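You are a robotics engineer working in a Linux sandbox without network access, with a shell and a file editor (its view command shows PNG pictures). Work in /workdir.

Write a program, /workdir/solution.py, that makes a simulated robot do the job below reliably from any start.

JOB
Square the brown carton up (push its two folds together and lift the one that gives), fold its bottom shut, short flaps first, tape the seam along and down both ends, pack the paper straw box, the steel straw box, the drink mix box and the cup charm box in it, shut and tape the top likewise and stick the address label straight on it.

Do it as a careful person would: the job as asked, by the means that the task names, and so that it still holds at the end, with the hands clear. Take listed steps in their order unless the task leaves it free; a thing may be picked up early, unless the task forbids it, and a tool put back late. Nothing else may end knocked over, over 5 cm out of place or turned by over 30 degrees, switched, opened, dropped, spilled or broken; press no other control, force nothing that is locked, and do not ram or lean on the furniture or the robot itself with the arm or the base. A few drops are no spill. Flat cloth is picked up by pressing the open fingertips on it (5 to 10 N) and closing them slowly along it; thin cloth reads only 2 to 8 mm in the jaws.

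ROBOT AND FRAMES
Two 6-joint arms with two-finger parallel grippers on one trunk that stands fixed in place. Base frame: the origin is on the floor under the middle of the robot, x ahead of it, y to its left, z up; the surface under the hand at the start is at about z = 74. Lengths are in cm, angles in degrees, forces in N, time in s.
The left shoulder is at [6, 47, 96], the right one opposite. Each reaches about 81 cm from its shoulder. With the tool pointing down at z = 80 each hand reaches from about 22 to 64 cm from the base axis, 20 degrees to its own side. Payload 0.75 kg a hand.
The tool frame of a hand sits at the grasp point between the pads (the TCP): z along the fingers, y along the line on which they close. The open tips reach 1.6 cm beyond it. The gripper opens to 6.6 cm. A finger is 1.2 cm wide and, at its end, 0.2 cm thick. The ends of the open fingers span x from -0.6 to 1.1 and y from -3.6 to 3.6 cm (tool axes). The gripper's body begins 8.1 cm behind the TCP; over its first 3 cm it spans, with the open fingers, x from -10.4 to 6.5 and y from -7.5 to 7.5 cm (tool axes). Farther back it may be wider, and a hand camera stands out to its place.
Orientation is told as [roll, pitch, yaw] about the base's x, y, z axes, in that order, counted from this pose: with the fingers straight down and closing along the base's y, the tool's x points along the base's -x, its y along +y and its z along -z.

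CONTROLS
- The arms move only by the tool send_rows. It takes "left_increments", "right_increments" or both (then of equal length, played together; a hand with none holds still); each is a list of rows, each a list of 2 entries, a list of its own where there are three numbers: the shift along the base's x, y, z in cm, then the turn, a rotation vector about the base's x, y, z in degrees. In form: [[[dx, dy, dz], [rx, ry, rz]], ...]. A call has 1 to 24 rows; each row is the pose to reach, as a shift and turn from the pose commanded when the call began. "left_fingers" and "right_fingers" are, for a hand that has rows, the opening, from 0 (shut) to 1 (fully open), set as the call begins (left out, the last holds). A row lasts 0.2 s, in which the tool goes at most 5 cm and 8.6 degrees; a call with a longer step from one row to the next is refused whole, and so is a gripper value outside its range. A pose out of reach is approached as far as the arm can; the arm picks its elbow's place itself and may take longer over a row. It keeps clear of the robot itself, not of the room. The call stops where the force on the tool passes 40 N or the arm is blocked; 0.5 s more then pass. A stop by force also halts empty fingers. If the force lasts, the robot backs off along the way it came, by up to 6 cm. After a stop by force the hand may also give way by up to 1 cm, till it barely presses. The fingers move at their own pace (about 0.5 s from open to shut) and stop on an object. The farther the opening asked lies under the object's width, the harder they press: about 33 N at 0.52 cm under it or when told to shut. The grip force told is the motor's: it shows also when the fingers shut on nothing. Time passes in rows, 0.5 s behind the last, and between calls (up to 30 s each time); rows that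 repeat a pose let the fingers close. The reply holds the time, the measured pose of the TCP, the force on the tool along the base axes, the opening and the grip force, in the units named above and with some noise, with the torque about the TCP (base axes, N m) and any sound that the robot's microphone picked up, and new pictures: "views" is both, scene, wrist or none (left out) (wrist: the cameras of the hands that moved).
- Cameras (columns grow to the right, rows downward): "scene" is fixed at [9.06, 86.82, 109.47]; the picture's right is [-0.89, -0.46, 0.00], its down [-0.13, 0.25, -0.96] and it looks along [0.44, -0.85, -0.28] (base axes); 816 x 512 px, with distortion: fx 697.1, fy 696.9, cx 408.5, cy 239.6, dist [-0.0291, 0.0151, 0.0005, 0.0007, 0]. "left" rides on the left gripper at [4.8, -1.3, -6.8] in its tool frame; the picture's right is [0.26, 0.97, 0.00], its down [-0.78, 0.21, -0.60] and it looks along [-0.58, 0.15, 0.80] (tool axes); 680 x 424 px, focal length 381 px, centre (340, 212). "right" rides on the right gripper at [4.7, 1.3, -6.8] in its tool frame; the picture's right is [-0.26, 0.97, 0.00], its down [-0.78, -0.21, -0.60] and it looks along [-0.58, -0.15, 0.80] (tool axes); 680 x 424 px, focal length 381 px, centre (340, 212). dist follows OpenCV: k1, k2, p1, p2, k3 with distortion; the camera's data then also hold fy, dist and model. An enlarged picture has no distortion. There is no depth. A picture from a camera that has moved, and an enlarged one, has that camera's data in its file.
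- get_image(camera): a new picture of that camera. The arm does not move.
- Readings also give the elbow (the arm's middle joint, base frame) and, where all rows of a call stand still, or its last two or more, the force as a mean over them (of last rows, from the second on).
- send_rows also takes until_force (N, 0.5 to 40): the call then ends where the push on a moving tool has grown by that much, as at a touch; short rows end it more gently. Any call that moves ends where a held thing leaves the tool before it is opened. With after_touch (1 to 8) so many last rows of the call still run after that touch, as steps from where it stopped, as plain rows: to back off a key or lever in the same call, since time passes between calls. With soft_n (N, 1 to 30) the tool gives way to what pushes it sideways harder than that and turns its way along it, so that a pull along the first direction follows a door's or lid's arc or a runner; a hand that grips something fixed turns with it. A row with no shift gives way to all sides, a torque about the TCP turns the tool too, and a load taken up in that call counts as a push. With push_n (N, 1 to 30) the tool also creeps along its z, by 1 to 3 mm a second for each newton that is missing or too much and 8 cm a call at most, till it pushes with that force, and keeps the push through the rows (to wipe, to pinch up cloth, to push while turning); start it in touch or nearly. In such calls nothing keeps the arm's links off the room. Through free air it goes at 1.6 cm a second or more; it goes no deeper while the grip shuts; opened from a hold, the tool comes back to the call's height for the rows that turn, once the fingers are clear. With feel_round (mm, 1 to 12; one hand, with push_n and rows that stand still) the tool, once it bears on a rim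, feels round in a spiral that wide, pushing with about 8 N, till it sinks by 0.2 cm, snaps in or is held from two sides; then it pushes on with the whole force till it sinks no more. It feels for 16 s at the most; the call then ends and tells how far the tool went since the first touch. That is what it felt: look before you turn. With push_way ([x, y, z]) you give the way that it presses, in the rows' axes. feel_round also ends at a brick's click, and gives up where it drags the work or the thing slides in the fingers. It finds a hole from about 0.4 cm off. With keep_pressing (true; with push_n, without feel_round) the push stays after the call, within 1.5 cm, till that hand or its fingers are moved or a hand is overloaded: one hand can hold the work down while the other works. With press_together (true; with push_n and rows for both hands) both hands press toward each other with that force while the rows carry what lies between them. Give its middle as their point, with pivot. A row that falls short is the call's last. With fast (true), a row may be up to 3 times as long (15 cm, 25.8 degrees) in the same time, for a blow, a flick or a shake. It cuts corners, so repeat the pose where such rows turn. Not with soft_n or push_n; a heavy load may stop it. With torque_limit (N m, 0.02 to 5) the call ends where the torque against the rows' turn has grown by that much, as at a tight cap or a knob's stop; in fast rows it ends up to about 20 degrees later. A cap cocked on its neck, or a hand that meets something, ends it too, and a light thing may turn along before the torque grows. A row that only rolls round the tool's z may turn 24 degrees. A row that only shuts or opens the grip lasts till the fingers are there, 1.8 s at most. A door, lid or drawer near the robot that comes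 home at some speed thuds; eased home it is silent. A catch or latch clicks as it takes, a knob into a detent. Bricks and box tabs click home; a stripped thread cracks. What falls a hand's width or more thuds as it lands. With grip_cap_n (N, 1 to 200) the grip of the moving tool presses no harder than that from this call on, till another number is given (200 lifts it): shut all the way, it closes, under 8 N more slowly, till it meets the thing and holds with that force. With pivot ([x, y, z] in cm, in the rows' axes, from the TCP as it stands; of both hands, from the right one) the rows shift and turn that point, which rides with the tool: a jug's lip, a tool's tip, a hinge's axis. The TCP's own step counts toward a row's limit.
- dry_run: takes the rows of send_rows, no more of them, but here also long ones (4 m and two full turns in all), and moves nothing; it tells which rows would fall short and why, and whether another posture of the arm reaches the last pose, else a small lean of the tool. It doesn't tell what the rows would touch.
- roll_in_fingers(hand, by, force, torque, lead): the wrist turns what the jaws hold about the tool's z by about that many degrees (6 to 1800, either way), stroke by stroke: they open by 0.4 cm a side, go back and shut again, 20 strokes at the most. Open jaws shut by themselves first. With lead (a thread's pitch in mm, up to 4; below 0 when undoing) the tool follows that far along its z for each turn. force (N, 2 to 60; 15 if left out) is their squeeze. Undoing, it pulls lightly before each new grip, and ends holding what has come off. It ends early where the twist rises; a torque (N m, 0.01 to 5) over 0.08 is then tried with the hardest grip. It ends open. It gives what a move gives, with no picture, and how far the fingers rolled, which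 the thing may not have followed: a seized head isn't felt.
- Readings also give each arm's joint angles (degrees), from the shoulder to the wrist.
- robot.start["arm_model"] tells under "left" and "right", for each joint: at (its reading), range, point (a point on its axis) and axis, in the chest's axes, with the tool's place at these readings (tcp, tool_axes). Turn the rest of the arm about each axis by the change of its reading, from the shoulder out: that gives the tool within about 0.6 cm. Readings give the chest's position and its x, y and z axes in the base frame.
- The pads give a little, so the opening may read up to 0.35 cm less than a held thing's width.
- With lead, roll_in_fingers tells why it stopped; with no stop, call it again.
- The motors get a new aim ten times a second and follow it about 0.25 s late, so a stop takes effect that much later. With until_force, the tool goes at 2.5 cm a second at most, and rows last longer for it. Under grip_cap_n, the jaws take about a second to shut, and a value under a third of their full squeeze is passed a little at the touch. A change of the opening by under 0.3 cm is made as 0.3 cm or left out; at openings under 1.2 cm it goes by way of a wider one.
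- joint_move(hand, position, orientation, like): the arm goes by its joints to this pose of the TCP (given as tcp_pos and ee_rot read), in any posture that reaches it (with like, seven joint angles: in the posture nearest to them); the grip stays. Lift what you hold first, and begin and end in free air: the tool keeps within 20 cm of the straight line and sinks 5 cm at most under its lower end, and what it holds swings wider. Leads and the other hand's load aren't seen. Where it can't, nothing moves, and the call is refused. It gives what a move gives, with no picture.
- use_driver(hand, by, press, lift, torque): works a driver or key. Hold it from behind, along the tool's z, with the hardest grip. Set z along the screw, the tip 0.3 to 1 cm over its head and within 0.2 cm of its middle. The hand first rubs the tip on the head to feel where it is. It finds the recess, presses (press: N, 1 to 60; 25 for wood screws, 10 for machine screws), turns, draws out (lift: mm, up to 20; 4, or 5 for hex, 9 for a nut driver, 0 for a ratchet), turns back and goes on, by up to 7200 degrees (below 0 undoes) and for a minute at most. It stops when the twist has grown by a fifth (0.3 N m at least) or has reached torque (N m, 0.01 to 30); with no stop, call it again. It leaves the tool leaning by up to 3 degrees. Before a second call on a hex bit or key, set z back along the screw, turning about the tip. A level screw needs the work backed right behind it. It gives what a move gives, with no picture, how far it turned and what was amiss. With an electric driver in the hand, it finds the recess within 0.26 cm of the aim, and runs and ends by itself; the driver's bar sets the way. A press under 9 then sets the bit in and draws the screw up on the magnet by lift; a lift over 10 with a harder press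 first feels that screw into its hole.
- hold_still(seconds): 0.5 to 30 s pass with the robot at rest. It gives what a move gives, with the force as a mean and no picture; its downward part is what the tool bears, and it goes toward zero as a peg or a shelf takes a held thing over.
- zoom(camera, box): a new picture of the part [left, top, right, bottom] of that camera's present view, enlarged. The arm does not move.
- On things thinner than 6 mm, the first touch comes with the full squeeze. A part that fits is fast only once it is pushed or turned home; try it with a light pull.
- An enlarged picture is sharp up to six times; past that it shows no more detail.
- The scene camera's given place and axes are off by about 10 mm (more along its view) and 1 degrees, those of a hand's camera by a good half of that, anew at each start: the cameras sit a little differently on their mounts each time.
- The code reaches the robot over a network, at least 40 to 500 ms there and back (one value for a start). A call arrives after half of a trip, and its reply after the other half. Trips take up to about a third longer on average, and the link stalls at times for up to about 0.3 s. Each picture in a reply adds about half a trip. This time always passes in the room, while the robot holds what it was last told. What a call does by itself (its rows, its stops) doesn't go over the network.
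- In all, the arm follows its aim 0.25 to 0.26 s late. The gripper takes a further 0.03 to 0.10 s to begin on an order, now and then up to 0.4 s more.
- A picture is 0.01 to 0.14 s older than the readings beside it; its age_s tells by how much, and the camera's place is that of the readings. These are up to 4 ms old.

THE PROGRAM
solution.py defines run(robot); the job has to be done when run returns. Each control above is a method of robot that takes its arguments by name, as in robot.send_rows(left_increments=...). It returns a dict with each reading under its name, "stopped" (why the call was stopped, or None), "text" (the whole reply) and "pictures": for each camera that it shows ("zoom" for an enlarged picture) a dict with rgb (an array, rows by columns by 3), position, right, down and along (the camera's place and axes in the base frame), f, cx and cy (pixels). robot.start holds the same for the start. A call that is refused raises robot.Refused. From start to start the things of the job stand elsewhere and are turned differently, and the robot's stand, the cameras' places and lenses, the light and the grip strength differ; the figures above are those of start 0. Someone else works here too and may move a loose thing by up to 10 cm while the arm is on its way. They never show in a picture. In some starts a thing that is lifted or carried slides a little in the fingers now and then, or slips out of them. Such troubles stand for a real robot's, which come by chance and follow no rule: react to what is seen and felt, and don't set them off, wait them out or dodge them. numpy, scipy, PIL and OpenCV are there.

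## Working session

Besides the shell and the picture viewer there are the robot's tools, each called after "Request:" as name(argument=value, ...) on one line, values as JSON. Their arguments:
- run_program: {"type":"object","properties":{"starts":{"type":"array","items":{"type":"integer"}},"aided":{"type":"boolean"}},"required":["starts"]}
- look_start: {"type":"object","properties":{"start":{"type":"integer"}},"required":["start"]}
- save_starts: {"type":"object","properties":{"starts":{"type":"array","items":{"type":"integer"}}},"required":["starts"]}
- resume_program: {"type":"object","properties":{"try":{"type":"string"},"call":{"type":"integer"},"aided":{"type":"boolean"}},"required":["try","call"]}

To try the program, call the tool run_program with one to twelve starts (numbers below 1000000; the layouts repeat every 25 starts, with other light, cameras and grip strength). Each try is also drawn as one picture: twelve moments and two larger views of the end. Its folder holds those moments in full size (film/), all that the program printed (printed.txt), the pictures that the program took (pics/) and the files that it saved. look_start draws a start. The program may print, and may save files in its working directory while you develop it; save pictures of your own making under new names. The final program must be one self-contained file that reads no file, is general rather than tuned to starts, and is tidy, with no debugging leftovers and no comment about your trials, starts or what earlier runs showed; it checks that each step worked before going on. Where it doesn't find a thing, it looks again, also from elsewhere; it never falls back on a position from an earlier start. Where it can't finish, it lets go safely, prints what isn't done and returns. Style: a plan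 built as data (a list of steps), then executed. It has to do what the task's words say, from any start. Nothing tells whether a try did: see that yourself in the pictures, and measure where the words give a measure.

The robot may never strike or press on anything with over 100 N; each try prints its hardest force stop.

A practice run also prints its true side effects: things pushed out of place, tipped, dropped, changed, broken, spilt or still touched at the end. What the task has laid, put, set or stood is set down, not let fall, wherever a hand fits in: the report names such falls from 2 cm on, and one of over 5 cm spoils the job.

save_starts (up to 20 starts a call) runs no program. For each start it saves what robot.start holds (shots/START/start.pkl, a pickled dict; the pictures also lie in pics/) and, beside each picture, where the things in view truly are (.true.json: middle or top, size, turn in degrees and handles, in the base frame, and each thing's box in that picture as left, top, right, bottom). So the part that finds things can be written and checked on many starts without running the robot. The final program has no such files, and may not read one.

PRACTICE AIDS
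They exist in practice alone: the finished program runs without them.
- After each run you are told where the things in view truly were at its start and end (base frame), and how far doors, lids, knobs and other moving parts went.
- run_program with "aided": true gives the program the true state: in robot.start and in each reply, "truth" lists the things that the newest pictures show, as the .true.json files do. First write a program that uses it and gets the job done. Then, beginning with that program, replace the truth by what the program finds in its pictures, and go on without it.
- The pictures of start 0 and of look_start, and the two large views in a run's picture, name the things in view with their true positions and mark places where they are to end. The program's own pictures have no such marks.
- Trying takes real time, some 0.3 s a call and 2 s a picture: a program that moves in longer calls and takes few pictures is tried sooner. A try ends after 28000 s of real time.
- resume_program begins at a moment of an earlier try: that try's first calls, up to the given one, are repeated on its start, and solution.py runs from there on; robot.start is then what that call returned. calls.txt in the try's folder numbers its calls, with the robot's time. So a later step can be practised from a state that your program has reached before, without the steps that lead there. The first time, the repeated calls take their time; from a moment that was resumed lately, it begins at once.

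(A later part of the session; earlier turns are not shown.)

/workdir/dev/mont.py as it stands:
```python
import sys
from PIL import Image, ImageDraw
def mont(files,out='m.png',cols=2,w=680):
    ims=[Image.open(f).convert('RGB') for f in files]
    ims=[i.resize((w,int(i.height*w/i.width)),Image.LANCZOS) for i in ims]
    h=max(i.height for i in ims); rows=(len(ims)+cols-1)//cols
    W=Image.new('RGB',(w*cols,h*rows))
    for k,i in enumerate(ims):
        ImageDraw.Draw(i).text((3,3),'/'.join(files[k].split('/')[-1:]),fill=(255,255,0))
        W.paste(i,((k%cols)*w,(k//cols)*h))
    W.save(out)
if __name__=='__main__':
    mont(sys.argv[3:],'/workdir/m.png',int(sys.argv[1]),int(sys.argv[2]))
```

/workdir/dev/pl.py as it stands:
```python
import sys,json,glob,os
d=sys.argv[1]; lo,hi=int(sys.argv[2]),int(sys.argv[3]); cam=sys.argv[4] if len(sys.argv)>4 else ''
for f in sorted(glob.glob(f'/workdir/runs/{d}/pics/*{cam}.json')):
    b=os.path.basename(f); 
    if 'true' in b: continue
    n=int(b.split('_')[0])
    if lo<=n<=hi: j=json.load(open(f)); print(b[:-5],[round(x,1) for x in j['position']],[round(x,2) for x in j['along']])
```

```bash
cd /workdir && cat dev/p5_job.py | sed -n 1,175p; cat dev/p4_eyes.py
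```

```text
# ---------------------------------------------------------------- keeping track of the things

class Bench:
    """What is known of the things on the table, and how it is found out."""

    def __init__(self, robot):
        self.rig = Rig(robot)
        self.eyes = Eyes(self.rig)
        self.carton = self.gun = self.gun_home = self.label = None
        self.held = None  # the name of what is being carried
        self.lost = {}  # for each thing that has slipped out, where that happened
        self.hold, self.droop = None, 0.0  # how the gun or the label hangs in the right hand
        self.goods = {}  # where the boxes that are not yet packed were last seen
        self.sizes = {name: size for name, (size, _) in GOODS.items()}  # as they lie

    @property
    def goods_edge(self):
        """How far to the left the boxes begin."""
        return min((pose.p[1] for pose in self.goods.values()), default=np.inf)

    def search(self, what, hand, blocks_at, pose, sights, reach, swing, least=0.6):
        """Look for a thing from one (heading, dip, distance) after another, till one picture shows it well or two agree."""
        doubtful = []
        for sight in sights:
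            view = self.eyes.look(hand, pose.p, *sight)
            found, _, support = place([view], blocks_at, pose, reach, swing)
            dbg(what, pose=found, support=support, views=[view], built=[(view.camera, blocks_at(found))])  # DEV
            if support > least or support > least / 2 and any(np.all(found.gap(other) < vec(1, 5)) for other in doubtful):
                return found
            doubtful += [found] * int(support > least / 2)
        raise Trouble(f"the {what} was not found")

    def find_fallen(self, what, hand, blocks_at):
        """Find a thing that has slipped out, however it lies."""
        views, target = [], vec(*self.lost[what][:2], TABLE + 3)
        for sights in ([(0, 72, 44), (-50, 55, 44), (50, 55, 44)], [(-90, 50, 38), (90, 50, 38)], [(0, 45, 50), (25, 80, 52)]):
            views += [self.eyes.look(hand, target, *sight) for sight in sights]
            found, support = locate(views, blocks_at, target)
            dbg(what, pose=found, support=support, views=views, built=[(v.camera, blocks_at(found)) for v in views], up=found.r[2])  # DEV
            if support > (0.65 if len(views) < 5 else 0.42):
                del self.lost[what]
                return found
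            target[:2] += np.clip(found.p[:2] - target[:2], -12, 12)
        raise Trouble(f"the {what} has slipped out and was not found")

    def calibrate(self):
        self.rig.travel(**PARK, gaps=dict(left=FULL_GAP, right=FULL_GAP))
        sights = [(-50, 62, 50), (-70, 55, 52), (-30, 55, 52)]
        rough = self.search("flat carton", "left", lambda pose: flat_carton(pose).blocks(), level((46, -7, TABLE), 0),
                            sights, 20, 36, least=0.25)
        self.carton = flat_carton(self.eyes.calibrate(rough))

    def survey(self):
        middle = self.carton.pose.p
        self.label = self.find_label(level((middle[0] + 9, middle[1] - 24, FEEDER_TOP), 0))
        self.rig.right_limit = self.label.p[1] - 44
        self.gun = self.find_gun(level((self.label.p[0] - 9, self.label.p[1] - 17, TABLE + GUN_REST), 0))
        self.rig.travel(right=PARK["right"])
        for name, (size, _) in GOODS.items():
            self.goods[name] = self.find_box(name, level((middle[0], middle[1] + 40, TRAY_FLOOR + size[2] / 2), 0))
        self.rig.travel(left=PARK["left"])

    def find_label(self, near):
        sights = [(20, 70, 36), (0, 55, 34), (50, 60, 38)]
        return self.search("label", "right", label_blocks, near, sights, 14, 30)

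    def find_gun(self, near):
        sights = [(0, 78, 38), (-30, 60, 38), (30, 60, 42)]
        return self.search("tape gun", "right", gun_model(near), near, sights, 14, 36, least=0.67)

    def find_box(self, name, near):
        sights = [(0, 72, 36), (-45, 58, 36), (45, 58, 36), (0, 50, 40), (-80, 66, 34)]
        return self.search(name, "left", partial(goods_blocks, name, self.sizes[name]), near, sights, 18, 36, least=0.55)

    def hover(self, hand, blocks_at, pose, standoff, find):
        """Bring the open hand to its standoff at a thing, which may be moved meanwhile, and return the thing's pose."""
        for _ in range(3):
            self.rig.travel(**{hand: standoff(pose)}, gaps={hand: FULL_GAP})
            view = self.eyes.shoot(hand)
            found, _, support = place([view], blocks_at, pose, 11, 6)
            dbg('hover', pose=found, support=support, views=[view], built=[(view.camera, blocks_at(found))])  # DEV
            if support > 0.35 and np.all(pose.gap(found) < vec(1.5, 6)):
                return found
            before, pose = pose, find(pose)
            if np.all(before.gap(pose) < vec(0.7, 4)):
                self.rig.travel(**{hand: standoff(pose)})
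                return pose
        raise Trouble("a thing does not stay where it is")

    def set_carton(self, carton):
        self.carton = carton
        self.rig.ceiling = max(FEEDER_TOP, *((b.pose @ (CORNERS * b.half))[:, 2].max() for b in carton.blocks())) + 2.5

    def find_carton(self, loose=(), hands=HANDS):
        """Look at the carton from both sides, and from elsewhere while the pictures leave doubt."""
        guesses = [(self.carton, 3, 8), (self.carton, 12, 30)]
        if abs(self.carton.pose.r[2, 2]) < 0.5:
            guesses += [(self.carton.opened(opening), 8, 18) for opening in (2, 25, 40, 55, 70, 85)]
        best, views = (None, 0), []
        for heading, dip in [(55, 52), (30, 62), (80, 45)]:
            for hand in hands:
                views.append(self.eyes.look(hand, self.carton.pose.p, -SIDE[hand] * heading, dip, 48))
            for guess in guesses:
                best = max(best, fit_carton(views, *guess, loose), key=lambda fit: fit[1])
                sure = best[1] > (0.47 if np.all(self.carton.pose.gap(best[0].pose) < vec(2, 6)) else 0.6)
                if sure:
                    break
            dbg('carton', carton=best[0], support=best[1], views=views, built=[(v.camera, best[0].blocks()) for v in views])  # DEV
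            if sure:
                break
        if best[1] < 0.38:
            raise Trouble("the carton was not found")
        self.set_carton(best[0])

    def carton_is_there(self):
        """A glance from where the hands stand. If the carton has been moved, it is looked for anew."""
        free = [hand for hand in HANDS if self.rig.arms[hand].gap > FULL_GAP - 0.5]
        views = [self.eyes.shoot(hand) for hand in free]
        for reach, enough in ((0, 0.4), (11, 0.25)):
            carton, support = fit_carton(views, self.carton, reach, 0)
            dbg('glance', carton=carton, support=support, views=views, built=[(v.camera, carton.blocks()) for v in views])  # DEV
            if support > enough and np.all(self.carton.pose.gap(carton.pose) < vec(1.2, 4)):
                return True
        self.find_carton(hands=free)
        return False

    def approach(self, standoffs, gaps):
        """Bring the hands to the poses that standoffs() gives for the carton, which may be moved meanwhile."""
        for _ in range(3):
            before, goals = self.carton.pose, standoffs()
            self.rig.travel(**goals, gaps={hand: FULL_GAP for hand in goals})
            if self.carton_is_there():
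                break
            if np.all(before.gap(self.carton.pose) < vec(1, 4)):
                self.rig.travel(**standoffs())
                break
        else:
            raise Trouble("the carton does not stay where it is")
        self.rig.grip(rows=2, **gaps)


# ---------------------------------------------------------------- looking

PARK = {"left": Pose((30, 46, 108), TOOL_DOWN), "right": Pose((30, -46, 108), TOOL_DOWN)}
SIDE = {"left": 1, "right": -1}


def heading_of(direction):
    return atand(direction[1], direction[0])


class Eyes:
    """Takes pictures with the hands' cameras and calibrates the arms by them."""

    def __init__(self, rig):
        self.rig, self.white = rig, {}

    def shoot(self, hand):
        arm, picture = self.rig.arms[hand], self.rig.robot.get_image(camera=hand)["pictures"][hand]
        joints = inverse(hand, camera_pose(picture) @ arm.mount.inv(), arm.read_joints)
        pose = forward(hand, joints + arm.error) @ arm.mount @ arm.mount_error
        view = View(picture["rgb"], Camera(pose, picture["f"], vec(picture["cx"], picture["cy"]) - 0.5), self.white.get(hand))
        view.hand, view.joints = hand, joints
        self.white[hand] = view.white
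        return view

    def viewpoints(self, hand, target, heading, dip, distance, rolls=range(0, 360, 20)):
        """Tool poses, with their joint angles, from which the camera sees the target between the open fingers."""
        along = vec(cosd(heading) * cosd(dip), sind(heading) * cosd(dip), -sind(dip))
        for roll in rolls:
            axes = aim(along, vec(-sind(heading), cosd(heading), 0)) @ turn(Z, roll) @ turn(X, -6)
            pose = Pose(target - distance * along, axes) @ self.rig.arms[hand].mount.inv()
            if self.rig.in_reach(hand, pose):
                for joints in postures(hand, pose):
                    if joint_margin(joints) > 12 and abs(joints[4]) > 25:
                        yield pose, joints

    def look(self, hand, target, heading, dip, distance, **limits):
        """A picture from the given side and steepness, or from the nearest to them that the arm can reach."""
        arm = self.rig.arms[hand]
        easy = heading_of(target - SHOULDER[hand])
        sights = [(heading + share * wrap(easy - heading), dip + share * (50 - dip), distance) for share in np.linspace(0, 1, 6)]
        sights += [(towards, steep, distance * share) for share in (1, 0.8, 1.25) for steep in (62, 78, 38) for towards in (heading, easy)]
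        for sight in sights:
            choice = [(np.abs(joints - arm.joints).max() + 200 * (joints[4] < 0), pose) for pose, joints
                      in self.viewpoints(hand, target, *sight, **limits) if (pose @ HAND_OUTLINE)[:, 2].min() > TABLE + 9]
            if choice:
                self.rig.travel(**{hand: min(choice, key=lambda entry: entry[0])[1]}, gaps={hand: FULL_GAP})
                return self.shoot(hand)
        raise Trouble(f"the {hand} hand cannot get to look there")

    def spread_viewpoints(self, hand, target, count):
        """Viewpoints whose wrist angles differ as much as possible."""
        pool = [(pose, joints) for heading in range(-150, 180, 30) for dip, distance in ((42, 44), (58, 38), (78, 41))
                for pose, joints in self.viewpoints(hand, target, heading, dip, distance)
                if joints[4] > 0 and np.abs(joints[3:]).max() < 125 and pose.p[0] < 58 and pose.p[2] > TABLE + 21
                and (pose @ HAND_OUTLINE)[:, 2].min() > TABLE + 17]
        angles = np.array([joints * vec(1.5, 1.5, 1.5, 1, 1.5, 0.7) for _, joints in pool])
        picked = [np.argmax(angles[:, 5])]
        while len(picked) < count:
            picked.append(np.argmax(np.linalg.norm(angles[:, None] - angles[picked], axis=2).min(axis=1)))
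        return [pool[k][0] for k in sorted(picked, key=lambda k: angles[k, 5])]

    def calibrate(self, pose):
        """Find each arm's joint and camera errors from many views of the flat carton that lies near a pose."""
        views = []
        for hand in HANDS:
            for viewpoint in self.spread_viewpoints(hand, pose.p, 7):
                self.rig.travel(**{hand: viewpoint})
                views.append(self.shoot(hand))
            self.rig.travel(**{hand: PARK[hand]})

        def cameras(numbers):
            errors = dict(zip(HANDS, numbers[:24].reshape(2, 12)))
            for view in views:
                error = errors[view.hand]
                eye = forward(view.hand, view.joints + error[6:]) @ self.rig.arms[view.hand].mount
                yield Camera(eye @ Pose(error[:3], turn(error[3:6])), view.camera.focus, view.camera.centre)

        def build(numbers):
            blocks = flat_carton(slid(pose, numbers[24:])).blocks()
            return [(camera, blocks) for camera in cameras(numbers)]

        marks = vec((8, 12, 1), (-8, 12, 1), (8, -12, 1), (-8, -12, 1))
        seen = [view.camera.project(slide([view], flat_carton(pose).blocks(), pose, 6, 8) @ marks) for view in views]
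        spread = vec(*[0.4, 0.4, 0.8, 0.35, 0.35, 0.35, 1, 1, 1, 2.5, 2.5, 2.5] * 2, 4, 4, 6)

        def misses(numbers):
            points = slid(pose, numbers[24:]) @ marks
            pixels = [camera.project(points) - wanted for camera, wanted in zip(cameras(numbers), seen)]
            return np.concatenate([np.ravel(pixels) / 8, numbers / spread])

        rough = optimize.least_squares(misses, np.zeros(27), loss="soft_l1", x_scale=spread, max_nfev=12).x
        numbers, _, support = fit_edges(views, build, np.zeros(27), spread, rough, (20, 14, 10, 7, 5, 3, 3))
        dbg('cal', numbers=numbers, support=support, views=views, built=build(numbers))  # DEV
        if support < 0.75:
            raise Trouble("the pictures of the flat carton do not agree")
        for hand, error in zip(HANDS, numbers[:24].reshape(2, 12)):
            self.rig.arms[hand].calibrate(error)
        return slid(pose, numbers[24:])
```

```bash
cd /workdir; sed -n 235,270p runs/120_start3018/calls.txt | tr '\n' ';'; echo; python3 dev/pl.py 120_start3018 250 400; cd runs/120_start3018/pics && python3 ../../../dev/mont.py 4 400 293_left.png 310_left.png 314_right.png 316_left.png 330_left.png 333_right.png 335_right.png 337_right.png 339_right.png 341_right.png 343_right.png 346_right.png 350_right.png 355_left.png ../film/10_564s.png ../film/11_701s.png
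```

```text
235 520.8 s send_rows;236 525.4 s send_rows;237 527.9 s send_rows;238 532.0 s send_rows;239 532.2 s get_image;240 535.5 s send_rows;241 535.7 s get_image;242 536.1 s get_image;243 538.6 s send_rows;244 541.8 s send_rows;245 542.0 s get_image;246 544.8 s send_rows;247 545.0 s get_image;248 550.3 s send_rows;249 554.8 s send_rows;250 555.0 s get_image;251 558.7 s send_rows;252 564.2 s send_rows;253 566.5 s send_rows;254 569.5 s send_rows;255 575.1 s send_rows;256 576.5 s send_rows;257 578.0 s send_rows;258 579.1 s send_rows;259 582.1 s send_rows;260 583.2 s send_rows;261 584.4 s send_rows;262 586.1 s send_rows;263 587.2 s send_rows;264 588.3 s send_rows;265 590.4 s send_rows;266 590.6 s get_image;267 596.1 s send_rows;268 597.2 s send_rows;269 597.4 s get_image;270 604.4 s send_rows;
250_left [37.4, 12.2, 118.5] [0.05, -0.93, -0.37]
254_left [49.4, 8.6, 119.6] [-0.29, -0.75, -0.6]
281_left [21.6, 6.3, 123.4] [0.48, -0.44, -0.76]
284_left [21.5, 6.4, 123.5] [0.48, -0.44, -0.76]
285_left [21.5, 6.4, 123.5] [0.48, -0.44, -0.76]
288_left [24.4, 8.1, 116.7] [0.44, -0.79, -0.42]
290_left [37.0, 12.4, 114.3] [0.09, -0.92, -0.39]
293_left [49.0, 8.7, 115.3] [-0.3, -0.74, -0.6]
310_left [20.4, 6.0, 123.7] [0.47, -0.46, -0.75]
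314_right [20.9, -42.3, 124.0] [0.44, 0.46, -0.77]
316_left [20.3, 6.1, 124.0] [0.48, -0.47, -0.74]
318_right [21.0, -42.4, 123.8] [0.44, 0.47, -0.77]
320_left [37.0, 9.1, 113.8] [0.12, -0.7, -0.7]
322_right [38.6, -46.1, 113.6] [0.02, 0.7, -0.72]
324_left [24.1, 10.4, 108.8] [0.43, -0.78, -0.46]
326_right [25.2, -46.9, 108.5] [0.4, 0.71, -0.58]
330_left [45.2, 1.5, 118.5] [-0.2, -0.41, -0.89]
333_right [45.8, -38.5, 119.3] [-0.19, 0.48, -0.86]
335_right [27.8, -2.0, 119.0] [0.36, -0.04, -0.93]
337_right [19.0, 10.5, 112.4] [0.49, -0.38, -0.79]
339_right [25.2, -21.6, 113.4] [0.38, 0.37, -0.85]
341_right [14.9, 9.8, 106.4] [0.68, -0.06, -0.73]
343_right [39.5, -14.9, 106.3] [0.07, 0.61, -0.79]
346_right [10.2, 7.2, 113.7] [0.67, 0.27, -0.69]
350_right [26.1, 9.9, 124.6] [0.22, 0.16, -0.96]
355_left [24.0, 6.6, 122.1] [0.46, -0.36, -0.81]
```

View /workdir/m.png

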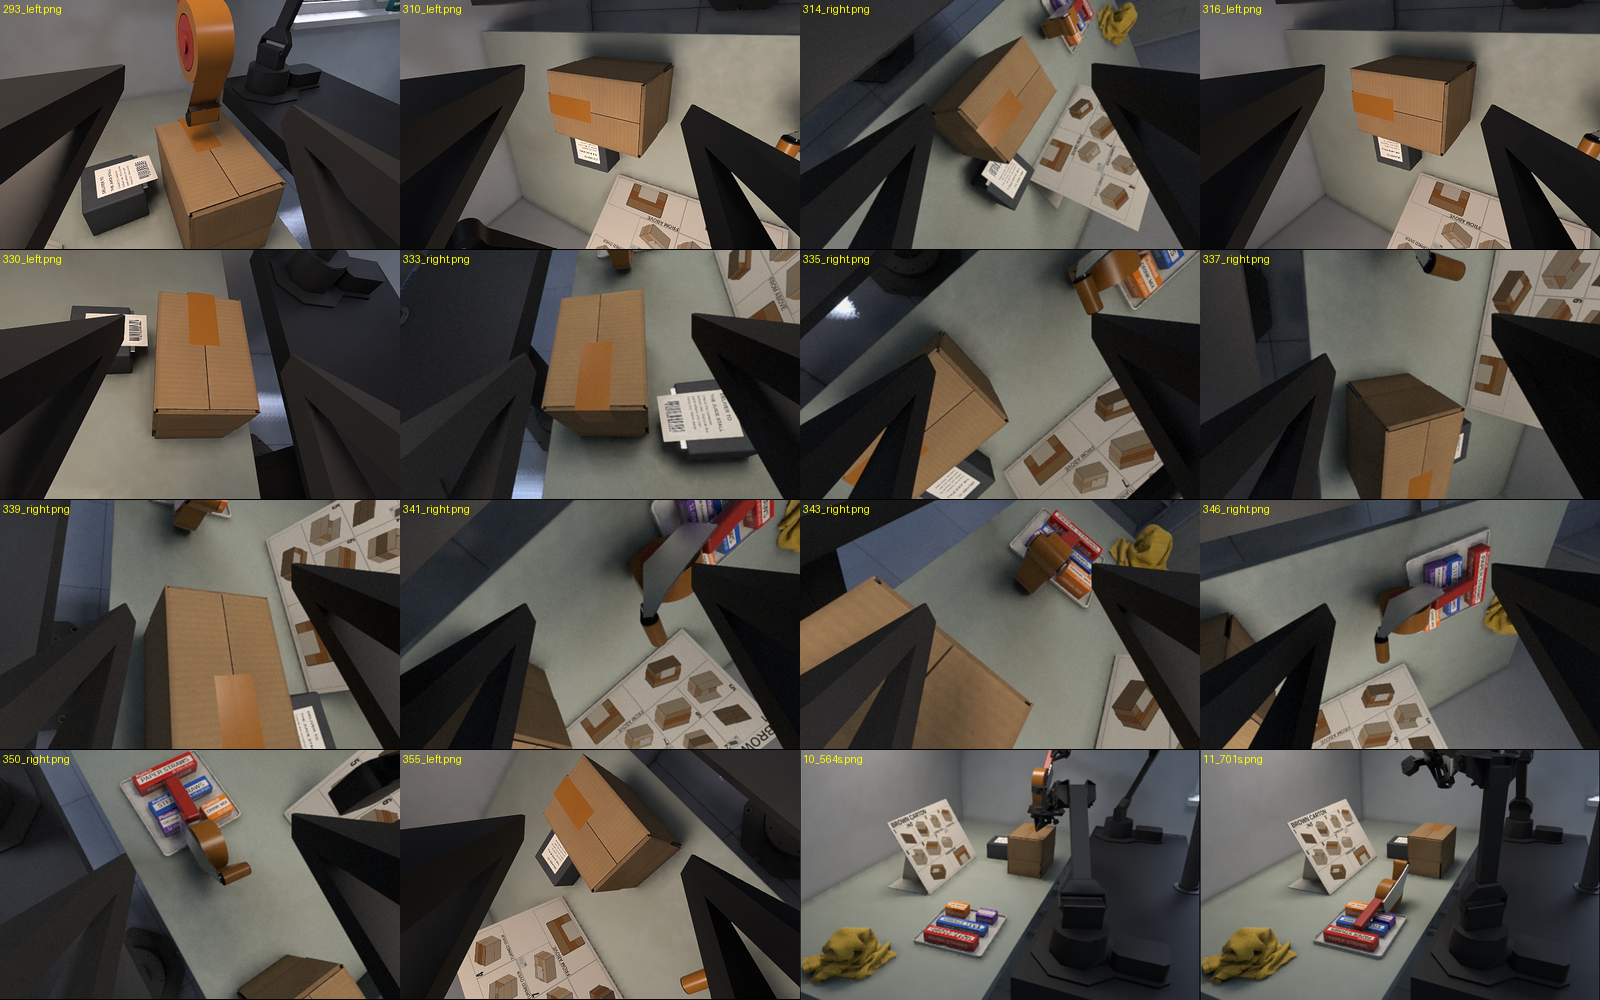

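```bash
cd /workdir && python3 dev/pl.py 120_start3002 500 640 left | awk '{printf "%s; ", $0} END{print ""}' | cut -c1-3500; grep -n "def best_posture" -A22 dev/p0_math.py; grep -n "def locate" -A48 dev/p3_things.py dev/p2_sight.py | cut -d- -f3- ; grep -n "def place" -A25 dev/p3_things.py dev/p2_sight.py | cut -d- -f3-; grep -n "def goods_blocks" -B8 -A14 dev/p3_things.py
```

```text
507_left [22.6, 24.9, 117.0] [0.46, -0.48, -0.75]; 511_left [36.5, 5.7, 110.9] [0.09, -0.07, -0.99]; 514_left [42.9, 11.2, 110.9] [-0.12, -0.21, -0.97]; 516_left [30.2, 11.2, 111.0] [0.29, -0.24, -0.93]; 518_left [39.8, 18.1, 110.7] [0.0, -0.41, -0.91]; 520_left [36.7, 17.5, 105.3] [0.58, -0.32, -0.75]; 530_left [22.5, 25.0, 116.9] [0.46, -0.44, -0.77]; 536_left [47.5, 26.9, 91.8] [0.42, -0.91, 0.04]; 567_left [22.8, 24.7, 116.9] [0.4, -0.39, -0.83]; 576_left [37.1, 19.7, 103.8] [0.23, -0.65, -0.73]; 585_left [22.7, 25.1, 117.1] [0.44, -0.53, -0.72]; 589_left [37.3, 24.8, 95.8] [0.19, -0.96, -0.19]; 601_left [21.9, 6.3, 117.0] [0.38, -0.58, -0.72]; 615_left [22.4, 6.3, 117.1] [0.38, -0.58, -0.72]; 616_left [22.4, 6.3, 117.1] [0.38, -0.58, -0.72]; 619_left [25.6, 7.6, 114.0] [0.42, -0.81, -0.41]; 621_left [38.3, 12.2, 111.6] [0.09, -0.92, -0.38]; 625_left [50.6, 9.0, 112.7] [-0.32, -0.75, -0.58]; 
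149:def best_posture(hand, poses, near=EASY_POSTURE):
150-    """The joint angles at the first pose from which the arm follows the others best, and its least margin."""
151-    rated = []
152-    for first in postures(hand, poses[0]):
153-        joints, margin = first, 25.0
154-        for pose in poses:
155-            joints = inverse(hand, pose, joints)
156-            margin = min(margin, joint_margin(joints))
157-        rated.append((margin - 0.02 * np.abs(first - near).sum(), margin, first))
158-    _, margin, first = max(rated, key=lambda entry: entry[0])
159-    return first, margin
dev/p2_sight.py:250:def locate(views, blocks_at, near):
    """Find a thing in any position near a point: its first block as a bar in space, then its turn about that bar."""
    def evidence(points):
        return sum(sample(image, view.camera.project(points)) for view, image in zip(views, images))

    def refined(rough):
        def pose(numbers):
            return Pose(rough.p + numbers[:3], turn(numbers[3:]) @ rough.r)

        numbers, _, support = fit_edges(views, lambda numbers: [(view.camera, blocks_at(pose(numbers))) for view in views],
                                        np.zeros(6), vec(2, 2, 2, 10, 10, 10), reaches=(20, 14, 10, 7, 5, 3, 3))
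        return pose(numbers), support

    bar = blocks_at(Pose())[0]
    images = [view.evidence(bar.colour, 9) for view in views]
    grid = np.mgrid[-26:26:0.8, -26:26:0.8, 1:22:0.8].reshape(3, 65, -1).transpose(1, 2, 0) + vec(*near[:2], TABLE)
    middles = grid.reshape(-1, 3)[np.argsort(-evidence(grid).ravel())[:400]]
    axes = np.array([turn(Z, yaw) @ turn(Y, dip) for dip in (0, 15, -15, 30, -30, 50, -50) for yaw in range(0, 180, 10)])
    steps = axes[:, None, :, 0] * np.linspace(-1, 1, 9)[:, None] * bar.half[0]
    score = evidence(middles[:, None] + steps.reshape(-1, 3)).reshape(len(middles), -1, 9).mean(axis=2)
    middle, way = np.unravel_index(np.argmax(score - 0.5 * np.abs(axes[:, 2, 0])), score.shape)
    roughs = [Pose(middles[middle], axes[way] @ turn(Z, end) @ turn(X, roll)) @ bar.pose.inv() for end in (0, 180) for roll in range(0, 360, 45)]
    roughs = [slide(views, blocks_at(rough), rough, 4.2, 100 / bar.half[0]) for rough in roughs]
    roughs.sort(key=lambda rough: match(views, blocks_at(rough)))
    return max(map(refined, roughs[-5:]), key=lambda fit: fit[1] * match(views, blocks_at(fit[0])))
dev/p2_sight.py:233:def place(views, blocks_at, pose, reach=3.0, swing=8.0, shape=(), leeway=()):
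    """Find a thing on the table. blocks_at(pose, *shape) is its model; its shape numbers are fitted too."""
    if reach > 6:
        roughs = sorted(slides(views, blocks_at(pose, *shape), pose, reach, swing), key=lambda entry: entry[0])[-8:]
        pose = max((slide(views, blocks_at(rough, *shape), rough, 2, 6) for _, rough in roughs),
                   key=lambda at: match(views, blocks_at(at, *shape)))
    elif reach:
        pose = slide(views, blocks_at(pose, *shape), pose, reach, swing)

    def build(numbers):
        blocks = blocks_at(slid(pose, numbers), *numbers[3:])
        return [(view.camera, blocks) for view in views]

    numbers, _, support = fit_edges(views, build, vec(0, 0, 0, *shape), vec(1.5, 1.5, 6, *leeway), reaches=(10, 7, 5, 3, 3))
    return slid(pose, numbers), numbers[3:], support


def locate(views, blocks_at, near):
    """Find a thing in any position near a point: its first block as a bar in space, then its turn about that bar."""
    def evidence(points):
        return sum(sample(image, view.camera.project(points)) for view, image in zip(views, images))

    def refined(rough):
        def pose(numbers):
            return Pose(rough.p + numbers[:3], turn(numbers[3:]) @ rough.r)

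127-    return gun_blocks(pose, "tape") + plate + [ribbon(vec(8.64, 3.44), vec(12.92, -5.44)), ribbon(vec(15, -4), vec(12.6, -2.1))]
128-
129-
130-def gun_model(pose):
131-    """The model that suits a gun as it lies."""
132-    return gun_blocks if pose.r[2, 2] > 0.9 else hanging_gun_blocks
133-
134-
135:def goods_blocks(name, size, pose):
136-    return [Block(pose, -size / 2, size / 2, GOODS[name][1])]
137-
138-
139-def label_blocks(pose):
140-    return [Block(pose, -LABEL / 2, LABEL / 2, "white")]
```

```bash
cd /workdir && cat dev/devlib.py; cat dev/all.py; grep -n "def fit_edges" -A52 dev/p2_sight.py
```

```text
import pickle, base64, sys, time, io, traceback
np.set_printoptions(precision=2, suppress=True, linewidth=200)
DEV={'truth':{},'n':0,'pics':0}
_print=print
def print(*a,**k):
    if DEV.get('tofile'):
        with open('log.txt','a') as f: _print(*a,**k,file=f)
        if a and str(a[0]).startswith(('Not done','The job')): _print(*a)
    else: _print(*a,**k)
def T(o): return {t['name'].replace('brown carton ',''):t for t in o.get('truth',[])}
class Tap:
    def __init__(s,robot,n=0): s.r=robot; DEV['n']=n; s.start=robot.start; s.Refused=robot.Refused; DEV['truth'].update(T(robot.start)); DEV['scene']=DEV.get('scene') or {k:v for k,v in robot.start.get('pictures',{}).get('scene',{}).items() if k!='rgb'}; DEV['robot']=s
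    def __getattr__(s,name):
        f=getattr(s.r,name)
        def call(**kw):
            DEV['n']+=1; o=f(**kw); DEV['last']=o
            if DEV.get('tofile') and 'left_tcp_pos' in o and name!='get_image':
                fr=sys._getframe(1); who=[]
                while fr and len(who)<2:
                    if fr.f_code.co_name not in('play','move','grip','<lambda>','do_stage','run'): who.append(f'{fr.f_code.co_name}:{fr.f_lineno}')
                    fr=fr.f_back
                with open('trace.txt','a') as g: _print(DEV['n'],name[:4],*who,*[f"| {np.round(o[h+'_tcp_pos'],1)} F{np.round(o[h+'_contact_force']).astype(int)} g{o[h+'_finger_gap']}" for h in HANDS],*[l[:60] for l in o['text'].splitlines() if l.startswith(('heard','stopped'))],file=g)
            if o.get('truth'): DEV['truth'].update(T(o)); DEV['seen']=o
            for l in o['text'].split('\n'):
                if name in('send_rows','hold_still','joint_move') and not l.startswith(('time','left_','right_','chest','stops so')) and 'joints allow' not in l and not l.startswith('heard: rip'): print(f"   >> #{DEV['n']}",l[:200])
            return o
        return call
def zoom_at(P,size):
    p=DEV['scene']; d=np.array(P,float)-p['position']; z=d@p['along']; u,v=p['cx']+p['f']*(d@p['right'])/z,p['cy']+p['f']*(d@p['down'])/z; H,W=512,816
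    r=min(size/2*p['f']/z,W/2-1); rh=r*H/W; u=np.clip(u,r,W-r); v=np.clip(v,rh,H-rh)
    return DEV['robot'].zoom(camera='scene',box=[int(u-r),int(v-rh),int(u+r),int(v+rh)])
def st(b,tag='',hands=HANDS):
    s=f"{tag} #{DEV['n']}"
    for h in hands:
        a=b.arms[h]; s+=f" | {h[0]} p={a.pose.p.round(1)} e={(a.pose.p-a.goal.p).round(1)} er={np.round(turn_vector(a.pose.r@a.goal.r.T),0)} g={a.gap} m={joint_margin(a.joints):.0f}"
    print(s)
def ck(job,name):
    r=job.rig.robot; job.rig.robot=None; f=io.BytesIO()
    class P(pickle.Pickler):
        def persistent_id(s,o):
            if isinstance(o,type) and globals().get(o.__name__) is o and o.__module__==__name__: return o.__name__
    P(f).dump((job,DEV['scene'])); pickle.dump((DEV['n'],DEV.get('stage'),f.getvalue()),open(f'ck_{name}.pkl','wb')); job.rig.robot=r
RESUME=AFTER=None
def begin(robot):
    if RESUME is None: return Job(Tap(robot))
    n,DEV['skip_to'],s=pickle.loads(base64.b64decode(RESUME))
    class U(pickle.Unpickler):
        def persistent_load(s,n): return globals()[n]
    job,DEV['scene']=U(io.BytesIO(s)).load(); job.rig.robot=Tap(robot,n); vars(job).setdefault('lost',{}); vars(job).setdefault('sizes',{k:v[0] for k,v in GOODS.items()}); job.held={'gun':'tape gun'}.get(job.held,job.held); job.rig.note(robot.start); return job
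def overlay(view,camera,blocks,text=''):
    im=cv2.resize(view.rgb,None,fx=1.5,fy=1.5); im[cv2.resize(view.clear,None,fx=1.5,fy=1.5)<.5]//=2
    m=view.edge_matches(blocks,camera,3)
    if len(m[0]):
        for p,t,s in zip(camera.project(block_points(blocks,m[0],m[1])),m[4],m[5]):
            cv2.circle(im,(int(1.5*p[0]+.75),int(1.5*p[1]+.75)),2,(255,0,0) if t<.2 else (0,255,0) if s else (0,255,255),-1)
    cv2.putText(im,text,(6,28),0,.9,(255,255,0),2); return im
def gun_true(t,near,ty=None):
    c=np.array(t['centre']); h=np.array(t['handles'][0])
    def f(w):
        R=turn(w)@near.r; tl=np.degrees(np.arccos(np.clip(R[2,2],-1,1)))
        return np.r_[(c+R@vec(-9.35,-1.83,0.05)-h)/.05,(tl-t['tilt'])/.4,wrap(atand(R[1,0],R[0,0])-t['yaw'])*np.hypot(R[0,0],R[1,0])/.5*(abs(R[2,0])<.9),w/100,(0 if ty is None else (R[:,2]@ty)/.03)]
    return Pose(c,turn(optimize.least_squares(f,np.zeros(3)+.01).x)@near.r)
def carton_true(t,prior):
    fl=dict(prior.flaps); th=prior.opening
    for w in WALLS:
        for e in ENDS:
            if f'{w} {e} flap' in t: fl[w,e]=t[f'{w} {e} flap']['now']
    for w in ('left','right','back'):
        if f'{w} wall' in t: th=t[f'{w} wall']['now'] if w!='back' else 180-t[f'{w} wall']['now']
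    def mk(x): return Carton(Pose(prior.pose.p+x[:3],turn(x[3:6])@prior.pose.r),th,fl)
    def f(x):
        c=mk(x); r=[x*1e-3]
        if 'brown carton' in t: r.append(c.wall('front').p-t['brown carton']['centre'])
        for w in WALLS:
            if f'{w} wall' in t: r.append(c.wall(w).p-t[f'{w} wall']['centre'])
            for e in ENDS:
                d=t.get(f'{w} {e} flap')
                if d: F=c.flap(w,e); r+=[F.p-d['pivot'],F@vec(0,0,3.5)-d['centre']]
        return np.concatenate(r)
    s=optimize.least_squares(f,np.zeros(6)); c=mk(s.x); c.err=np.abs(s.fun).max(); return c
def cs(c):
    return f"p={c.pose.p.round(1)} yaw={c.pose.yaw:.0f} ez={c.pose.r[2,2]:.2f} o={c.opening:.0f} "+' '.join(e[0]+'='+','.join(str(round(c.flaps[w,e])) for w in WALLS) for e in ENDS if any(abs(c.flaps[w,e])>2 for w in WALLS))
def see(prior,tag='',size=55):
    t=T(zoom_at(prior.pose.p,size))
    if t: c=carton_true(t,prior); print('  true',tag,f"#{DEV['n']}",cs(c)); return c
NAMES={'label':'address label','tape gun':'red tape gun'}
def dbg(tag,views=(),built=(),pose=None,carton=None,support=0,**kw):
    s=f"{tag} #{DEV['n']} sup={support:.2f}"
    if pose is not None:
        s+=f" p={pose.p.round(1)} yaw={pose.yaw:.1f}"; t=DEV['truth'].get(NAMES.get(tag,tag))
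        if t: s+=f"  err={(pose.p-t['centre']).round(1)} {wrap(pose.yaw-t['yaw'],90):.1f}"
    if carton is not None:
        s+=' '+cs(carton)
        if DEV.get('seen') and DEV['seen'] is DEV['last']:
            c=carton_true(T(DEV['seen']),carton); s+=f" ERR={(carton.pose.p-c.pose.p).round(1)}{turn_vector(carton.pose.r@c.pose.r.T).round(0)} o{carton.opening-c.opening:.0f} "+' '.join(f'{k[0][0]}{k[1][0]}{carton.flaps[k]-v:.0f}' for k,v in c.flaps.items() if abs(carton.flaps[k]-v)>4)
    if 'doubt' in kw: n=kw.pop('numbers'); d=kw.pop('doubt'); s+=f"\n  L{n[:12].round(1)} R{n[12:24].round(1)}\n  doubt {d[[0,1,2,6,7,8,9,10]]} {d[[12,13,14,18,19,20,21,22]]}"
    if not (DEV.get('quiet') and support>DEV['quiet'] and tag!='carton'): print(s,*[f'{k}={v}' for k,v in kw.items()])
    if views and tag!='cal': pickle.dump(([(cv2.imencode('.png',v.rgb)[1],v.camera.pose.p,v.camera.pose.r,v.white) for v in views],DEV['truth'],T(DEV.get('seen',{}))),open(f"v{DEV['n']:04d}_{tag.split()[0]}.pkl",'wb'))
    for v,b in zip(views,built):
        DEV['pics']+=1; cv2.imwrite(f"v{DEV['n']:04d}_{DEV['pics']:03d}_{tag.split()[0]}.jpg",overlay(v,*b,f"#{DEV['n']} {tag} {support:.2f}")[:,:,::-1])
def ik(h,p): q,m=best_posture(h,p if isinstance(p,list) else [p]); return q.round(),round(m)
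def steps(j,*names):
    names=[n if isinstance(n,tuple) else (n,) for n in names]; keys=['_'.join(map(str,n)).replace(' ','') for n in names]
    for n in names[keys.index(AFTER)+1 if AFTER in keys else 0:]:
        print('==',*n)
        try: getattr(j,n[0])(*n[1:])
        except Trouble as e: print('TROUBLE',e); see(j.carton,'end'); return False
        ck(j,'_'.join(map(str,n)).replace(' ',''))
    return True
def trace(j,chunk=99,size=55,extra=None):
    old=getattr(Rig,'_play',Rig.play); Rig._play=old; state={'c':j.carton}
    if not chunk: Rig.play=old; return
    def play(s,paths,gaps=None,**k):
        n=max(map(len,paths.values())); fr=sys._getframe(2); name=fr.f_code.co_name
        if name in('travel','settle','flip_wrist'): return old(s,paths,gaps,**k)
        for a in range(0,n,chunk):
            r=old(s,{h:p[a:a+chunk] for h,p in paths.items()},gaps,**k)
            if extra: extra(f'L{fr.f_lineno}')
            else: state['c']=see(state['c'],f'{name[:5]}{fr.f_lineno}',size) or state['c']
            if r: return r
    Rig.play=play
def gsee(j,tag='',size=45):
    if not DEV.get('gsee'): return
    a=j.rig.right; g=a.pose@j.hold.inv(); t=T(zoom_at(g.p,size))
    if 'red tape gun' not in t: print(tag,'gun unseen'); return
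    e=gun_true(t['red tape gun'],g,a.pose.r[:,1]); h=e.inv()@a.pose; c=carton_true(t,j.carton) if any('wall' in k for k in t) else j.carton; u=c.upright().inv()
    print(f"  gun {tag} #{DEV['n']} hold={h.p.round(1)} b={atand(h.r[0,2],-h.r[2,2]):.1f} flex={-57*h.r[0,1]:.0f} roller true={(u@(e@GUN_ROLLER)).round(1)} est={(j.carton.upright().inv()@(g@GUN_ROLLER)).round(1)} steer={57*(u.r@e.r[:,2])[1]:.1f} g={a.gap} m={joint_margin(a.joints):.0f} c={(c.pose.p-j.carton.pose.p).round(1)[:2]} f={[round(c.flaps[w,e]) for e in ENDS for w in LONG]}")
    return h

def lsee(j,tag='',size=26,at=None):
    if not DEV.get('lsee',1): return
    a=j.rig.right; o=zoom_at(a.pose@(4*Z) if at is None else at,size); t=T(o).get('address label'); u=j.carton.upright().inv()
    cv2.imwrite(f"l{DEV['n']:04d}_{tag}.jpg",o['pictures']['zoom']['rgb'][:,:,::-1])
    print(f"  label {tag} #{DEV['n']} g={a.gap} tip={(a.pose@(TIP*Z)).round(1)} {j.rig.heard[-20:]}",t and {k:v for k,v in t.items() if k not in('name','box')}); j.rig.heard=''

def dev_stage(name):
    DEV['stage']=name
    if DEV.get('skip_to') and DEV['skip_to']!=name: return True
    if DEV.get('stop_at') and name.startswith(DEV['stop_at']): DEV['stopped']=True
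    return DEV.get('stopped')
def dev_step(j,name,args):
    if DEV.get('skip_to'):
        if AFTER.split('_',1)[1].replace('pack','take_box').replace('check_take_boxed','check_packed')!=name: return True
        DEV['skip_to']=None
    ck(j,f"{DEV['n']:04d}_{name}"); print('==',name,*args,f"#{DEV['n']} cpu={time.process_time():.0f}")
    if DEV.get('hook'): DEV['hook'](j,name,args)
def dev_trouble(j,e):
    print('TROUBLE',f"#{DEV['n']}",e)
    if j.carton:
        o=zoom_at(j.carton.pose.p,70); cv2.imwrite(f"x{DEV['n']:04d}_trouble.jpg",o['pictures']['zoom']['rgb'][:,:,::-1])
        if any('wall' in k for k in T(o)): print('  true',cs(carton_true(T(o),j.carton)))
DEV['quiet']=0.; DEV['tofile']=1
184:def fit_edges(views, build, guess, spread, start=None, reaches=(14, 10, 7, 5, 4, 3)):
185-    """Fit numbers to pictures. build(numbers) gives each view's camera pose and blocks.
186-
187-    Returns the numbers, their uncertainty, and the share of the visible outline that the pictures bear out.
188-    """
189-    numbers = guess if start is None else start
190-    for reach in reaches:
191-        matches = [view.edge_matches(blocks, camera, reach) for view, (camera, blocks) in zip(views, build(numbers))]
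192-
193-        def misses(values):
194-            return np.concatenate([((camera.project(block_points(blocks, m[0], m[1])) - m[2]) * m[3]).sum(axis=1)
195-                                   for (camera, blocks), m in zip(build(values), matches)])
196-
197-        miss, trust = misses(numbers), np.concatenate([m[4] for m in matches])
198-        slopes = np.column_stack([(misses(numbers + nudge) - miss) / 0.01 for nudge in np.diag(0.01 * spread)])
199-        change = np.zeros(len(guess))
200-        for scale in reach * vec(0.6, 0.4, 0.3, 0.3):
201-            weight = trust / (1 + ((miss + slopes @ change) / scale) ** 2) ** 2 / 6
202-            stiffness = slopes.T @ (slopes * weight[:, None]) + np.eye(len(guess))
203-            change = -np.linalg.solve(stiffness, slopes.T @ (weight * miss) + (numbers - guess) / spread)
204-        numbers = numbers + change * spread
205-    outline = np.concatenate([m[5] * np.ones(len(m[4])) for m in matches])
206-    support = (outline * trust * (np.abs(miss + slopes @ change) < 2)).sum() / (outline.sum() + 4)
207-    return numbers, spread * np.sqrt(np.diag(np.linalg.inv(stiffness))), support
208-
209-
210-def match(views, blocks):
211-    return sum(view.slide_score(blocks, blocks[0].pose.p, np.zeros((1, 3)))[0] for view in views)
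212-
213-
214-def slides(views, blocks, pose, reach, swing):
215-    """For each turn within a swing of a pose on the table: how well and where, within a reach, the blocks match best."""
216-    pitch = max(0.6, reach / 10)
217-    shifts = pitch * np.arange(-round(reach / pitch), round(reach / pitch) + 1)
218-    turns = np.linspace(-swing, swing, 2 * int(np.ceil(swing / 6)) + 1)
219-    moves = np.stack(np.meshgrid(shifts, shifts, turns), axis=-1).reshape(-1, 3)
220-    score = sum(view.slide_score(blocks, pose.p, moves) for view in views) - 1e-4 * np.abs(moves).sum(axis=1)
221-    best = score.reshape(-1, len(turns)).argmax(axis=0) * len(turns) + np.arange(len(turns))
222-    return [(score[k], slid(pose, moves[k])) for k in best]
223-
224-
225-def slide(views, blocks, pose, reach, swing):
226-    return max(slides(views, blocks, pose, reach, swing), key=lambda entry: entry[0])[1]
227-
228-
229-def slid(pose, move):
230-    return pose.turned(turn(Z, move[2]), pose.p) + vec(move[0], move[1], 0)
231-
232-
233-def place(views, blocks_at, pose, reach=3.0, swing=8.0, shape=(), leeway=()):
234-    """Find a thing on the table. blocks_at(pose, *shape) is its model; its shape numbers are fitted too."""
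235-    if reach > 6:
236-        roughs = sorted(slides(views, blocks_at(pose, *shape), pose, reach, swing), key=lambda entry: entry[0])[-8:]
```

```bash
cd /workdir && python3 dev/pl.py 120_start3002 455 520 left | awk '{printf "%s; ", $0} END{print ""}' | cut -c1-2500; cd runs/120_start3002/pics && python3 ../../../dev/mont.py 3 520 $(ls 4[89]?_left.png 50?_left.png | tail -5) 511_left.png 514_left.png 516_left.png 518_left.png; cd /workdir; grep -n "^GOODS" -A4 dev/p3_things.py; grep -n "def slide_score" -A28 dev/p2_sight.py; grep -n "def evidence" -A14 dev/p2_sight.py | head -18
```

```text
458_left [35.4, 34.7, 96.9] [0.55, 0.25, -0.8]; 474_left [42.3, 6.5, 107.8] [-0.06, -0.23, -0.97]; 479_left [41.5, 28.1, 97.5] [0.56, 0.24, -0.79]; 493_left [42.7, 6.5, 110.8] [-0.06, -0.23, -0.97]; 498_left [31.3, 26.6, 97.1] [0.55, 0.25, -0.79]; 507_left [22.6, 24.9, 117.0] [0.46, -0.48, -0.75]; 511_left [36.5, 5.7, 110.9] [0.09, -0.07, -0.99]; 514_left [42.9, 11.2, 110.9] [-0.12, -0.21, -0.97]; 516_left [30.2, 11.2, 111.0] [0.29, -0.24, -0.93]; 518_left [39.8, 18.1, 110.7] [0.0, -0.41, -0.91]; 520_left [36.7, 17.5, 105.3] [0.58, -0.32, -0.75]; 
102:GOODS = {"steel straw box": (vec(16, 4, 2.4), "blue"), "paper straw box": (vec(16, 4, 3.2), "red"),
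103-         "drink mix box": (vec(7, 4.5, 3.6), "orange"), "cup charm box": (vec(6, 4.5, 3), "purple")}
104-TRAY_FLOOR = TABLE + 0.4
105-LABEL, FEEDER_TOP = vec(11.4, 7.6, 0.02), TABLE + 7.5
106-
102:    def slide_score(self, blocks, about, moves):
103-        """How well the coloured blocks match the picture after each (dx, dy, turn about `about`)."""
104-        outline = self.camera.project(np.vstack([b.pose @ (CORNERS * b.half) for b in blocks if b.colour]))
105-        low, high = np.maximum(outline.min(axis=0), -200) - 20, np.minimum(outline.max(axis=0), 900) + 20
106-        if np.any(high <= low):
107-            return np.zeros(len(moves))
108-        cell = max(3.0, np.sqrt(np.prod(high - low) / 900))
109-        grid = np.stack(np.meshgrid(*(np.arange(a, b, cell) for a, b in zip(low, high))), axis=-1)
110-        rays = self.camera.rays(grid.reshape(-1, 2))
111-        first, depth, _ = cast(blocks, self.camera.pose.p, rays)
112-        colours = np.array([b.colour or "" for b in blocks] + [""])[first].reshape(grid.shape[:2])
113-        score, total = np.zeros(len(moves)), 1e-6
114-        spin = np.exp(1j * np.radians(moves[:, 2:]))
115-        for colour in set(colours.ravel()) - {""}:
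116-            away, nearest = ndimage.distance_transform_edt(colours != colour, return_indices=True)
117-            used = (away <= 2).ravel() & ((first < 0) | (colours != "").ravel())
118-            reach = depth.reshape(away.shape)[tuple(nearest)].ravel()
119-            points = self.camera.pose.p + rays[used] * reach[used, None]
120-            flat = ((points[:, 0] - about[0]) + 1j * (points[:, 1] - about[1])) * spin
121-            moved = np.stack(np.broadcast_arrays(flat.real + about[0] + moves[:, :1], flat.imag + about[1] + moves[:, 1:2],
122-                                                 points[:, 2]), axis=-1)
123-            evidence = self.evidence(colour, int(cell))
124-            inside = away.ravel()[used] == 0
125-            weights = np.where(inside, 1.0, -min(1.0, 0.6 * inside.sum() / max(1, (~inside).sum())))
126-            score += sample(evidence, self.camera.project(moved)) @ weights
127-            total += used.sum()
128-        return score / total
129-
130-    def edge_matches(self, blocks, camera, reach):
98:    def evidence(self, colour, blur):
99-        """From -1 (another colour) to 1 (this colour); 0 where the robot is in the way."""
100-        return cv2.blur((2 * self.share(colour) - 1) * self.usable(colour), (blur, blur))
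101-
102-    def slide_score(self, blocks, about, moves):
103-        """How well the coloured blocks match the picture after each (dx, dy, turn about `about`)."""
104-        outline = self.camera.project(np.vstack([b.pose @ (CORNERS * b.half) for b in blocks if b.colour]))
105-        low, high = np.maximum(outline.min(axis=0), -200) - 20, np.minimum(outline.max(axis=0), 900) + 20
106-        if np.any(high <= low):
107-            return np.zeros(len(moves))
108-        cell = max(3.0, np.sqrt(np.prod(high - low) / 900))
109-        grid = np.stack(np.meshgrid(*(np.arange(a, b, cell) for a, b in zip(low, high))), axis=-1)
110-        rays = self.camera.rays(grid.reshape(-1, 2))
111-        first, depth, _ = cast(blocks, self.camera.pose.p, rays)
112-        colours = np.array([b.colour or "" for b in blocks] + [""])[first].reshape(grid.shape[:2])
--
252:    def evidence(points):
253-        return sum(sample(image, view.camera.project(points)) for view, image in zip(views, images))
```

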